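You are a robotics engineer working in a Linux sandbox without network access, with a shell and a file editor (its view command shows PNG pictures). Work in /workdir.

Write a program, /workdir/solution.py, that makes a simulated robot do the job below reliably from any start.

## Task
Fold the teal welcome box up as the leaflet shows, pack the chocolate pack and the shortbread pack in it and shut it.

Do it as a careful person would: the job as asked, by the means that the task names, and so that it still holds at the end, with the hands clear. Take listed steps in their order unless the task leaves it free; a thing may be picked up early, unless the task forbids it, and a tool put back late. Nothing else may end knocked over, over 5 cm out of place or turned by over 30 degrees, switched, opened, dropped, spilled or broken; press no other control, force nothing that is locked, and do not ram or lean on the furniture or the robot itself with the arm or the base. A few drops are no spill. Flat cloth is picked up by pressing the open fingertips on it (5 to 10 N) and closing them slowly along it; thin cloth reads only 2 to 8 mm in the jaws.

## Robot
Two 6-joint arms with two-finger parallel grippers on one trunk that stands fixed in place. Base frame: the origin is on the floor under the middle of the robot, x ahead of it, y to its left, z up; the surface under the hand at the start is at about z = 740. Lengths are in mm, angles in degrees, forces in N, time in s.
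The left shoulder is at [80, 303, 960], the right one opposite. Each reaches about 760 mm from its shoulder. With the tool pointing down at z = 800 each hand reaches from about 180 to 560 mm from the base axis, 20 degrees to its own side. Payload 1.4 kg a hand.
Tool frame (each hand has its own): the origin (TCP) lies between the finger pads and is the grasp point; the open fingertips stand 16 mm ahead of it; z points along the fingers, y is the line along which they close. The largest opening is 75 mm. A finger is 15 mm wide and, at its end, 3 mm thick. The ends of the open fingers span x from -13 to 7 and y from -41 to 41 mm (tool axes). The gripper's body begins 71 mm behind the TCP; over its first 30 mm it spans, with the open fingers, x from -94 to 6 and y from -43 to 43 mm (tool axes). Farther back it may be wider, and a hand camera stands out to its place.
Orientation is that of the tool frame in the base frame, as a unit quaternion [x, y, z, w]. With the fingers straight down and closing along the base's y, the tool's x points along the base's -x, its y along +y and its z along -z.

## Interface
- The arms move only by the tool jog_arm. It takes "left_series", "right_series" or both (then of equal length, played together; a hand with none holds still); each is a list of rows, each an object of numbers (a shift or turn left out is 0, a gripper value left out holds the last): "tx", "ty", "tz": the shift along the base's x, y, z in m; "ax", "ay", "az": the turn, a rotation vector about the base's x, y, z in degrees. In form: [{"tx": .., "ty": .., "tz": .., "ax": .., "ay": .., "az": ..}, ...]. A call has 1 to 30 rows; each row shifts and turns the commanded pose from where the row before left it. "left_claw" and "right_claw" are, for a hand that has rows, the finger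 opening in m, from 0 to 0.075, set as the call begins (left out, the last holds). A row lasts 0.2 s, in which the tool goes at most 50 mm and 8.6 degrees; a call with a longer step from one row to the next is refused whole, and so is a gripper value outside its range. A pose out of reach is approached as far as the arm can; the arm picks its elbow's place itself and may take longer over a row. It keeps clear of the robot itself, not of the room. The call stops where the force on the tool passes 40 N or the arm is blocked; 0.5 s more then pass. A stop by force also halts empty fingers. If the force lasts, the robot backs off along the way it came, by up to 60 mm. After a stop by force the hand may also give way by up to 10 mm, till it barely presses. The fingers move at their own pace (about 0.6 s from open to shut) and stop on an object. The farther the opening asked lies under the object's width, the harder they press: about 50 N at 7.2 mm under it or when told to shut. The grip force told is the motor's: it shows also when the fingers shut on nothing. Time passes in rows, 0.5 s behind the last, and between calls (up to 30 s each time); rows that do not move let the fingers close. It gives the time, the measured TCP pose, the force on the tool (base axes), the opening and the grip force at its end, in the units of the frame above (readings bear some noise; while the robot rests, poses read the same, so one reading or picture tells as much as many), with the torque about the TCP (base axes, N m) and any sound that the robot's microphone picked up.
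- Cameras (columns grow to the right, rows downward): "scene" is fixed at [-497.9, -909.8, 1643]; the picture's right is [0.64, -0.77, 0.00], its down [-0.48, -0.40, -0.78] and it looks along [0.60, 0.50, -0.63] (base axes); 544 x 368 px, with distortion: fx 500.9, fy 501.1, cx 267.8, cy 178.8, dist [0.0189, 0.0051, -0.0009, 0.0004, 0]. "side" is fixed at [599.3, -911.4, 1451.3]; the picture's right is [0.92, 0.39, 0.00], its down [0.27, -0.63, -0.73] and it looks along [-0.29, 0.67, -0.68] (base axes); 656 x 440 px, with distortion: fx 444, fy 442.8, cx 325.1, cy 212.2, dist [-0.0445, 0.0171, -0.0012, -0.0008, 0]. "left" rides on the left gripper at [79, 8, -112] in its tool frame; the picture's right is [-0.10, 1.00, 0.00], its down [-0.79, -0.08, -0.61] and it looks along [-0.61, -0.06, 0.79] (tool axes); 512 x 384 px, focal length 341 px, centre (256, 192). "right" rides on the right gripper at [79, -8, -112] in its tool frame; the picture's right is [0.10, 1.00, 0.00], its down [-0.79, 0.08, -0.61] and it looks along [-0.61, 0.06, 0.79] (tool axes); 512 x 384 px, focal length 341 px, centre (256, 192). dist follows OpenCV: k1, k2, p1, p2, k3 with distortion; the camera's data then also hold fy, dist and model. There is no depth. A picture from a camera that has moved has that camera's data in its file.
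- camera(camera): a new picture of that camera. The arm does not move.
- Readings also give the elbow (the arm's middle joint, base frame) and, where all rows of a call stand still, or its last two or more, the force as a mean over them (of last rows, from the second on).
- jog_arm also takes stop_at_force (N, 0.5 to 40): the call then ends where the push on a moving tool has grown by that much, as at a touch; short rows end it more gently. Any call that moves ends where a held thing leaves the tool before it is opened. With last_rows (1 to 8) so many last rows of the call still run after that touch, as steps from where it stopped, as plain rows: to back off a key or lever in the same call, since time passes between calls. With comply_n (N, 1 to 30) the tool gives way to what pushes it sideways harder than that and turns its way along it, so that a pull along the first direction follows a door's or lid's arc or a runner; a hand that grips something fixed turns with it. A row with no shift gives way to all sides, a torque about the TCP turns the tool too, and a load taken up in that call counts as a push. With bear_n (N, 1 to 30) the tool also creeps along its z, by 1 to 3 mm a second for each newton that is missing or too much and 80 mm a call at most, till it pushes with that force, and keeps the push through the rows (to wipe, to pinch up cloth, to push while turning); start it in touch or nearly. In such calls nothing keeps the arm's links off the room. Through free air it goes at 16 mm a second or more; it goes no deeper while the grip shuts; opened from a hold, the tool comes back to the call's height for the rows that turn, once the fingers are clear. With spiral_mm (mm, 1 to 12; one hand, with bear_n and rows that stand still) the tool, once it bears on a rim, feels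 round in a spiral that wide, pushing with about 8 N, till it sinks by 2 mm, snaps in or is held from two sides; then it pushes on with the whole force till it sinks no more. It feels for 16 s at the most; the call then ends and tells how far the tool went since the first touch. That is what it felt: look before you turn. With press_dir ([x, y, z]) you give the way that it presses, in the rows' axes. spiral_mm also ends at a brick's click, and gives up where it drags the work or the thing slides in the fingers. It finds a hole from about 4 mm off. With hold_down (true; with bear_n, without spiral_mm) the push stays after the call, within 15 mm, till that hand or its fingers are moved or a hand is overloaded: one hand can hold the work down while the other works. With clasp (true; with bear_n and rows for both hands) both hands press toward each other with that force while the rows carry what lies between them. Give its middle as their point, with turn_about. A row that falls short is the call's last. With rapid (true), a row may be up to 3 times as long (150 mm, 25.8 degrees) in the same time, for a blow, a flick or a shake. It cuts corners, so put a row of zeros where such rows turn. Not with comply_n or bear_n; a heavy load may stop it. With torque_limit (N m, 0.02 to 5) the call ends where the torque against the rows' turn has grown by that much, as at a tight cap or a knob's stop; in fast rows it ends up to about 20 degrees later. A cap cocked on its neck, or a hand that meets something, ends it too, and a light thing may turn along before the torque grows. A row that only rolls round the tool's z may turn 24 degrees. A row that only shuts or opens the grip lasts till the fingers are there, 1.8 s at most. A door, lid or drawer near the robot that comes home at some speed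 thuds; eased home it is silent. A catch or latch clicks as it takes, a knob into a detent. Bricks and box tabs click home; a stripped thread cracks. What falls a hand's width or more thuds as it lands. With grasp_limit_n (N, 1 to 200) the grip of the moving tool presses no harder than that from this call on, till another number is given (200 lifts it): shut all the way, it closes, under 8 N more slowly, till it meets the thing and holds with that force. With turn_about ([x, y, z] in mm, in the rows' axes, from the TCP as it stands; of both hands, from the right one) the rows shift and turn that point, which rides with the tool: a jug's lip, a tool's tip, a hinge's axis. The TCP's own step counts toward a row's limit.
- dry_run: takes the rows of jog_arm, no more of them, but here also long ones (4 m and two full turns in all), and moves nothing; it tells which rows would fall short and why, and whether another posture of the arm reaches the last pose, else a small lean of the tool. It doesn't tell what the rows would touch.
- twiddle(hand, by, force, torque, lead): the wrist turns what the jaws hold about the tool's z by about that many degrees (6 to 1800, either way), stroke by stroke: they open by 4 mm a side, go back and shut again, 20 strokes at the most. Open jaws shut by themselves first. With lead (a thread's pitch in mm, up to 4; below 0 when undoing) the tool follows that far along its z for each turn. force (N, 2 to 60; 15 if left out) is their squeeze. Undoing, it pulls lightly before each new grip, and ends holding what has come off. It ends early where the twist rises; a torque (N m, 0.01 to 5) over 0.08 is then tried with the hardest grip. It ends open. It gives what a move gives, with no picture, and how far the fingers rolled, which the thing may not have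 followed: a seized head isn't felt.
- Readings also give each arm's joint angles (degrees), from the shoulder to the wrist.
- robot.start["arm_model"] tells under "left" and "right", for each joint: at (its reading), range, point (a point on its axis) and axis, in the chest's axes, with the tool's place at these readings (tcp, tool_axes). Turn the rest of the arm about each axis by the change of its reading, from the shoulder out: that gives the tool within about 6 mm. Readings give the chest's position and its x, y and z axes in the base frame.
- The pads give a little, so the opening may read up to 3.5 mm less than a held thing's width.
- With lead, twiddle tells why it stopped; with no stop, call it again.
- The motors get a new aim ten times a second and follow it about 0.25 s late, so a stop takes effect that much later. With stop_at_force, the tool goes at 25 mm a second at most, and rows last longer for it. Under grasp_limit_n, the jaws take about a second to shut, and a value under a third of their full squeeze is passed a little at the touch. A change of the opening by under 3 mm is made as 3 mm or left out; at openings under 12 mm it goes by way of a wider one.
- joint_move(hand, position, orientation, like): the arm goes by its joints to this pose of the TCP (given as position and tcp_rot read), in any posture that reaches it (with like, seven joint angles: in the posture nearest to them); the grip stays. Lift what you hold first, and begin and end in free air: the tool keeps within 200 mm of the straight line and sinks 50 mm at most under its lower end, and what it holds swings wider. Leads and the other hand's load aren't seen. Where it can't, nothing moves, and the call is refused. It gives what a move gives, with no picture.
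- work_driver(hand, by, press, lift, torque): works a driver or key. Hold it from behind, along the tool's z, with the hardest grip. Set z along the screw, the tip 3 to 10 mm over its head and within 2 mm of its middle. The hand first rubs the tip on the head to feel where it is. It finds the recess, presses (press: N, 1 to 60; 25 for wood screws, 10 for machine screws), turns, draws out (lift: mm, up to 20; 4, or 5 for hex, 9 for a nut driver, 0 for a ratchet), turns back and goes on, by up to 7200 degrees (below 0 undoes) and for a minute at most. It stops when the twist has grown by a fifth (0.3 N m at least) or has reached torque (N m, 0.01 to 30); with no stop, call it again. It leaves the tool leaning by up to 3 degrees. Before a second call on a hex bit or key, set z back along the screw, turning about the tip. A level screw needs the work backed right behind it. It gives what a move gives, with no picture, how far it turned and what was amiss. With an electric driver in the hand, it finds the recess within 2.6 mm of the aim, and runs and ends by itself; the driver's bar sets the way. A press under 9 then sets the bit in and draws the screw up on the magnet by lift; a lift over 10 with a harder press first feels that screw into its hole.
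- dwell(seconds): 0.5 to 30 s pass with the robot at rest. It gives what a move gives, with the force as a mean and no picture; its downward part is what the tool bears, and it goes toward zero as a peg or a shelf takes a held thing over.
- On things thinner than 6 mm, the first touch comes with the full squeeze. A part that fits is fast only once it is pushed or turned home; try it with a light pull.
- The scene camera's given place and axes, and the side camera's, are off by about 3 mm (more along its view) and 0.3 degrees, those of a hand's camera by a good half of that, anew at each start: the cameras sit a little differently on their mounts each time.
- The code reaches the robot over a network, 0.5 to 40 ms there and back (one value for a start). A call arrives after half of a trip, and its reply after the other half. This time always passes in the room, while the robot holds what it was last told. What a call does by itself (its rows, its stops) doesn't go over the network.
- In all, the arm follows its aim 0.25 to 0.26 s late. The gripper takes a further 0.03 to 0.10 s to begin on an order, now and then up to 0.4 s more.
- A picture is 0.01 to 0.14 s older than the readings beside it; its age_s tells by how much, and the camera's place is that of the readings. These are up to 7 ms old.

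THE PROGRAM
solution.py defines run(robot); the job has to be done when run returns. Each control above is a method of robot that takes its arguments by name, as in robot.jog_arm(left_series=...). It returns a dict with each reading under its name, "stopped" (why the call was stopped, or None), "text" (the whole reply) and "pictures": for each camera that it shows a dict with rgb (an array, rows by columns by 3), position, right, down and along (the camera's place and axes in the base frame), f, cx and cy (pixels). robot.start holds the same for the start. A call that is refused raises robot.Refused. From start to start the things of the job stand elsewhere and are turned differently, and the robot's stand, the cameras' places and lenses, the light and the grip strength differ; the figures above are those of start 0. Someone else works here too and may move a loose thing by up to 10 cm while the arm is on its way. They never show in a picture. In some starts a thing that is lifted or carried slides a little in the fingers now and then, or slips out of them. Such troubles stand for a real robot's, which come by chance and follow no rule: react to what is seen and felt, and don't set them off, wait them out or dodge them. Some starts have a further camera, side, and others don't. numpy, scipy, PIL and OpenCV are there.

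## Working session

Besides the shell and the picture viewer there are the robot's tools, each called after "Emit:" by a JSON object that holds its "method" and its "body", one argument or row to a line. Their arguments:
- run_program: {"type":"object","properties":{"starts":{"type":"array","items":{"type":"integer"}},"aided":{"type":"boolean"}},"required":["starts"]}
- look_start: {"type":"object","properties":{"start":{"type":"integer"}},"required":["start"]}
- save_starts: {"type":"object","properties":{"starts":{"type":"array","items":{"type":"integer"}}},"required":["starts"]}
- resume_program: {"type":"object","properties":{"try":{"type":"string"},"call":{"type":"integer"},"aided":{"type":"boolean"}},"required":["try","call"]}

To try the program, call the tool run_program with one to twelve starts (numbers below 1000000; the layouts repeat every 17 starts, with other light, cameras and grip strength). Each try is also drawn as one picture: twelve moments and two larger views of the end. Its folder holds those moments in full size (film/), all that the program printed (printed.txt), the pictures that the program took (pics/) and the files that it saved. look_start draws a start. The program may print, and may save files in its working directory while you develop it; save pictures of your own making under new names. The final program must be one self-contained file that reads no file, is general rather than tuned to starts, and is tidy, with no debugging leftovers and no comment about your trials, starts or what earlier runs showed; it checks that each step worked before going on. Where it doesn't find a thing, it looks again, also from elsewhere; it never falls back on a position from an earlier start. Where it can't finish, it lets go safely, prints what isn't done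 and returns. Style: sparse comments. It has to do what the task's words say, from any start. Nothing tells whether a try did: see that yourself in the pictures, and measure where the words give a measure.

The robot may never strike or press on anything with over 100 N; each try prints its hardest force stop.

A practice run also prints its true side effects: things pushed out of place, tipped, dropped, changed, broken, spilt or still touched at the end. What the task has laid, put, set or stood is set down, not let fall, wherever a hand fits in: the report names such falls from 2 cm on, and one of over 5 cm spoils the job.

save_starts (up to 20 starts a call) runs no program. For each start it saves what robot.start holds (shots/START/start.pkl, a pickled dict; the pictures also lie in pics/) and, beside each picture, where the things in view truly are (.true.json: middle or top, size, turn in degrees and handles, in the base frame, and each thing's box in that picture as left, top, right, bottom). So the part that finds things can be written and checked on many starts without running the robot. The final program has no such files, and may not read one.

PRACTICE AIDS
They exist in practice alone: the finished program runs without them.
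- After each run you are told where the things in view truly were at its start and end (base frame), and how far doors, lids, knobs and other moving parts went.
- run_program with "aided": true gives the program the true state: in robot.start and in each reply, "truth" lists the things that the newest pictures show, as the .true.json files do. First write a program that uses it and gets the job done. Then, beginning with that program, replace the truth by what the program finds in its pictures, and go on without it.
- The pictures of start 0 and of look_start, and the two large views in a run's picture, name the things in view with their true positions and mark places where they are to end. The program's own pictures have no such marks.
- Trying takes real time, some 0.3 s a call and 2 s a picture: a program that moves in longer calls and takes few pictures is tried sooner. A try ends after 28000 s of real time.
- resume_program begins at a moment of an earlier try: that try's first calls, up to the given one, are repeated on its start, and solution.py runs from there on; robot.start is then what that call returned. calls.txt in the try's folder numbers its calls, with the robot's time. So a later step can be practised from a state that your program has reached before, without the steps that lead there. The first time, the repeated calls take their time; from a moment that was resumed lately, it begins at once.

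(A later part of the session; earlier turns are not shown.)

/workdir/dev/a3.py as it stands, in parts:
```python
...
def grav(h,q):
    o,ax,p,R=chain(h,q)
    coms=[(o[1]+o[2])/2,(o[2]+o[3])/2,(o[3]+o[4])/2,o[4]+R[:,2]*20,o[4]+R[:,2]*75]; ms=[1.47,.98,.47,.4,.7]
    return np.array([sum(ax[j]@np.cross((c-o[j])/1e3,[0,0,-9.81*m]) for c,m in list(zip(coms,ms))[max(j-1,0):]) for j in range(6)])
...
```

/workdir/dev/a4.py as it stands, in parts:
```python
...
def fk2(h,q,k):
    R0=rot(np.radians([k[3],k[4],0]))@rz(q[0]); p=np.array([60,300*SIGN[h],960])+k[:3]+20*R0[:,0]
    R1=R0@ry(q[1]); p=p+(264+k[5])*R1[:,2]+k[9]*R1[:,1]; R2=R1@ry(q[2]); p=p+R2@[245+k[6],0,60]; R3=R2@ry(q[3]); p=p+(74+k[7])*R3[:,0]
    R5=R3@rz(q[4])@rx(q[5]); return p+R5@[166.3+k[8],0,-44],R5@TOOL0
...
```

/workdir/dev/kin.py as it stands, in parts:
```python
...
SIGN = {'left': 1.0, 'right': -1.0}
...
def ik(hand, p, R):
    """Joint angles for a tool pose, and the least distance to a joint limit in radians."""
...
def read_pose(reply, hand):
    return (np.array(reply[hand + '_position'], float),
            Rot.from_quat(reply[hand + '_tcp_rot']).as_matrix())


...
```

Emit:
{"method": "run_program", "body": {
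  "starts": [10]
}}

```text
start 10: the program ran to its end; ended at 15 s after 19 calls; force stops 0; side effects: none; picture: runs/004_start10/film.png
truly, at the start (base frame, mm): teal welcome box middle [354.0, -43.0, 741.0], turned 177.0 degrees; chocolate pack middle [479.0, 314.0, 749.0], turned 81.0 degrees; teal welcome box inside top [354.0, -45.0, 743.0], turned 177.0 degrees; shortbread pack middle [265.0, 203.0, 750.0], turned 0.0 degrees; teal welcome box right side middle [238.0, -37.0, 741.0], turned to 0.0 degrees (shut 90.0, open 0.0); teal welcome box inner wall middle [363.0, 118.0, 741.0], turned to 0.0 degrees (shut 90.0, open 0.0); teal welcome box right front ear middle [244.0, 70.0, 741.0], turned to -0.0 degrees (shut 90.0, open 0.0); teal welcome box wall top middle [362.0, 91.0, 741.0], turned to -0.0 degrees (shut 90.0, open 0.0); teal welcome box right back ear middle [232.0, -142.0, 741.0], turned to 0.0 degrees (shut 90.0, open 0.0); teal welcome box front wall middle [360.0, 63.0, 741.0], turned to -0.0 degrees (shut 90.0, open 0.0); teal welcome box back wall middle [348.0, -150.0, 741.0], turned to -0.0 degrees (shut 90.0, open 0.0); teal welcome box left side middle [470.0, -50.0, 741.0], turned to 0.0 degrees (shut 90.0, open 0.0); teal welcome box right lid wing middle [237.0, -248.0, 741.0], turned to 0.0 degrees (shut 90.0, open 0.0); teal welcome box left front ear middle [476.0, 57.0, 741.0], turned to -0.0 degrees (shut 90.0, open 0.0); teal welcome box left back ear middle [464.0, -155.0, 741.0], turned to 0.0 degrees (shut 90.0, open 0.0); teal welcome box lid middle [342.0, -250.0, 741.0], turned to 0.0 degrees (shut 90.0, open 0.0)
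truly, at the end (base frame, mm): teal welcome box middle [354.0, -43.0, 741.0], turned 177.0 degrees; chocolate pack middle [479.0, 314.0, 749.0], turned 81.0 degrees; teal welcome box inside top [354.0, -45.0, 743.0], turned 177.0 degrees; shortbread pack middle [265.0, 203.0, 750.0], turned 0.0 degrees; teal welcome box back wall middle [348.0, -150.0, 741.0], turned to -0.0 degrees (shut 90.0, open 0.0); teal welcome box left back ear middle [464.0, -155.0, 741.0], turned to 0.0 degrees (shut 90.0, open 0.0); teal welcome box lid middle [342.0, -250.0, 741.0], turned to 0.0 degrees (shut 90.0, open 0.0); teal welcome box left lid wing middle [448.0, -259.0, 741.0], turned to 0.0 degrees (shut 90.0, open 0.0); teal welcome box left side middle [470.0, -50.0, 741.0], turned to 0.0 degrees (shut 90.0, open 0.0); teal welcome box right back ear middle [232.0, -142.0, 741.0], turned to 0.0 degrees (shut 90.0, open 0.0); teal welcome box front wall middle [360.0, 63.0, 741.0], turned to -0.0 degrees (shut 90.0, open 0.0); teal welcome box wall top middle [362.0, 91.0, 741.0], turned to -0.0 degrees (shut 90.0, open 0.0); teal welcome box left front ear middle [476.0, 57.0, 741.0], turned to -0.0 degrees (shut 90.0, open 0.0); teal welcome box inner wall middle [363.0, 118.0, 741.0], turned to 0.0 degrees (shut 90.0, open 0.0); teal welcome box right lid wing middle [237.0, -248.0, 741.0], turned to 0.0 degrees (shut 90.0, open 0.0); teal welcome box right side middle [238.0, -37.0, 741.0], turned to 0.0 degrees (shut 90.0, open 0.0)
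truly, parts that move: teal welcome box right side turns from 90 (shut) to 0 (open) degrees: 0 at the start, 0 to 0 on the way, 0 at the end; teal welcome box inner wall turns from 90 (shut) to 0 (open) degrees: 0 at the start, 0 to 0 on the way, 0 at the end; teal welcome box right front ear turns from 90 (shut) to 0 (open) degrees: -0 at the start, -0 to -0 on the way, -0 at the end; teal welcome box wall top turns from 90 (shut) to 0 (open) degrees: -0 at the start, -0 to -0 on the way, -0 at the end; teal welcome box right back ear turns from 90 (shut) to 0 (open) degrees: 0 at the start, 0 to 0 on the way, 0 at the end; teal welcome box front wall turns from 90 (shut) to 0 (open) degrees: -0 at the start, -0 to -0 on the way, -0 at the end; teal welcome box back wall turns from 90 (shut) to 0 (open) degrees: -0 at the start, -0 to -0 on the way, -0 at the end; teal welcome box left side turns from 90 (shut) to 0 (open) degrees: 0 at the start, 0 to 0 on the way, 0 at the end
right 0.9 0.3 [-0.8 -0.7  2.   1.   0.4  2.2]
      [-0.4 -0.5  1.5  0.9  0.5  0.7]
left 3.2 0.21 [ 0.5 -1.3 -0.7  3.7  3.7 -2. ]
      [ 0.4 -1.2 -0.7  0.9  1.3 -0.9]
right 5.5 0.31 [-0.4 -0.2  0.5  1.   0.3  4.5]
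      [-0.4 -0.2  0.6  0.9  0.4  1. ]
right 9.4 0.3 [ 0.1 -0.6  1.2  0.7  0.5 -4.4]
      [ 0.1 -0.6  1.   0.8  0.4 -0.8]
right 11.5 0.28 [ 0.2 -1.5  1.2 -0.5  0.5 -4.5]
      [ 0.2 -1.5  1.2 -0.6  0.4 -1.3]
right 13.6 0.51 [ 0.3  2.2 -0.9  2.1  0.3  4.5]
      [ 0.3  2.  -0.7  1.2  0.4  1. ]
```

```bash
cd /workdir/dev && cat > a5.py <<'EOF'
exec(open('a4.py').read().split('for h in SIGN')[0])
cal={'left':{'off': [0.07, -1.53, 0.97, 5.19, -0.38, -4.41], 'sag': [0.0, 0.24, -0.14, 1.05, 1.09, -0.0], 'mount': [-0.52, -0.71, 0.3, 0.16, -0.03, 0.02], 'base': [19.68, 5.49, -5.68, -0.71, -0.75], 'link': [0.43, 0.39, 1.75, 3.37, 1.27], 'gain': [0.16, -0.89, 0.36, 0.68, 0.55, -0.0]},
'right':{'off': [1.17, 0.53, 0.8, 2.04, -2.91, -1.61], 'sag': [-0.0, -0.06, -0.09, 0.24, -0.19, -0.0], 'mount': [2.25, 0.5, 0.15, -0.05, -0.22, -0.03], 'base': [4.54, 2.47, -1.64, 0.25, -0.57], 'link': [0.62, 2.03, -1.28, 1.67, -1.91], 'gain': [-0.12, 0.42, -0.41, -0.59, -0.78, -0.0]}}
L=pickle.load(open('/workdir/runs/004_start10/log.pkl','rb'))
def true(h,r):
    q=ik(h,*read_pose(r,h))[0];X={k:np.array(v) for k,v in cal[h].items()}
    return fk2(h,q+np.radians(X['off']+X['sag']*grav(h,q)+X['gain']*q),np.r_[X['base'],X['link']])
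vis=[]
for k,h,_,r in L:
    if k=='go': last=r; continue
    c=r['pictures']['left']; p,R=read_pose(last,'left'); mc=R.T@(c['position']-p); mR=R.T@np.c_[c['right'],c['down'],c['along']]
    p,R=true('left',last); C=p+R@mc; Rc=R@mR
    p,R=true('right',last)
    side=abs(R[1,1])>.7
    # rectify onto a plane of the right tool
    a,z=np.meshgrid(np.arange(-130,130,.5),np.arange(-170,30,.5))
    n=len(vis)
    P=np.stack([a,a*0+(41 if n==0 else 0),z],-1) if side or n==4 else np.stack([a*0-5,a,z],-1)
    uv=pj(C,Rc,(P.reshape(-1,3)@R.T+p))[0].reshape(a.shape+(2,)).astype(np.float32)
    im=cv2.remap(c['rgb'],uv[...,0],uv[...,1],cv2.INTER_CUBIC); im=np.clip(255*(im/200.)**.55,0,255).astype(np.uint8)
    for v in range(-120,121,20): cv2.line(im,((v+130)*2,0),((v+130)*2,400),(255,255,0) if v else (255,0,0),1) if v%40==0 else 0
    for v in range(-160,21,40): cv2.line(im,(0,(v+170)*2),(520,(v+170)*2),(255,255,0) if v else (255,0,0),1)
    vis.append(im); print(R.T@(C-p))
cv2.imwrite('/tmp/a.png',np.vstack([np.hstack(vis[:3]),np.hstack(vis[3:6])])[...,::-1])
EOF
python3 a5.py
```

```text
Traceback (most recent call last):
  File "/workdir/dev/a5.py", line 1, in <module>
    exec(open('a4.py').read().split('for h in SIGN')[0])
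    ~~~~^^^^^^^^^^^^^^^^^^^^^^^^^^^^^^^^^^^^^^^^^^^^^^^^
  File "<string>", line 1
    exec(open('a3.py').read().split('
                                    ^
SyntaxError: unterminated string literal (detected at line 1)
```

View /tmp/a.png

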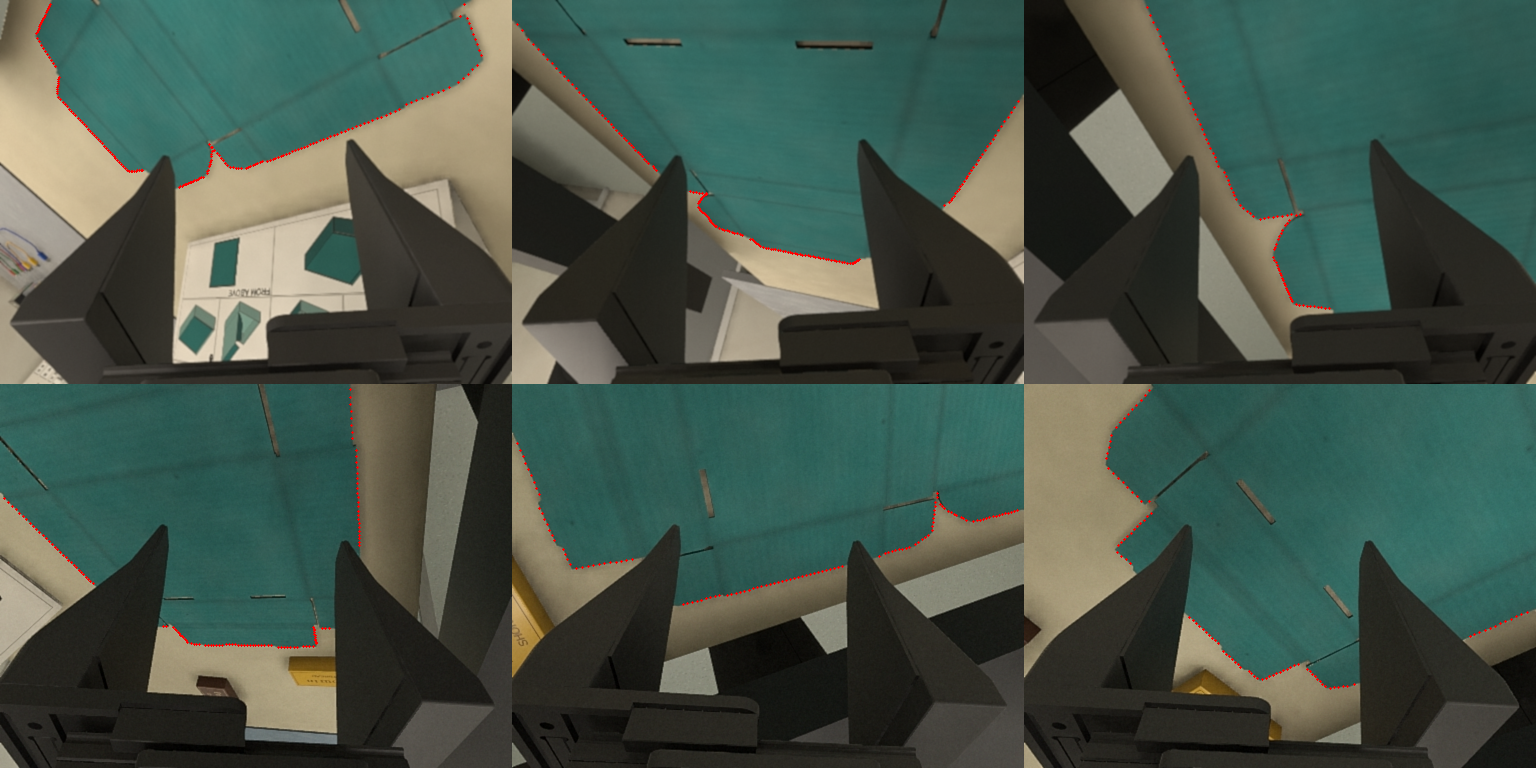

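```bash
cd /workdir/dev && sed -i "1s/.*/exec(open('a4.py').read().split('\\\\nfor h in SIGN')[0])/" a5.py && python3 a5.py
```

```text
[-20.17 288.39  13.2 ]
[-327.31   25.1    15.12]
[-327.23   25.33   15.29]
[-29.02 284.76  16.5 ]
[233.77 119.52  26.35]
[-20.14 337.59 -37.14]
```

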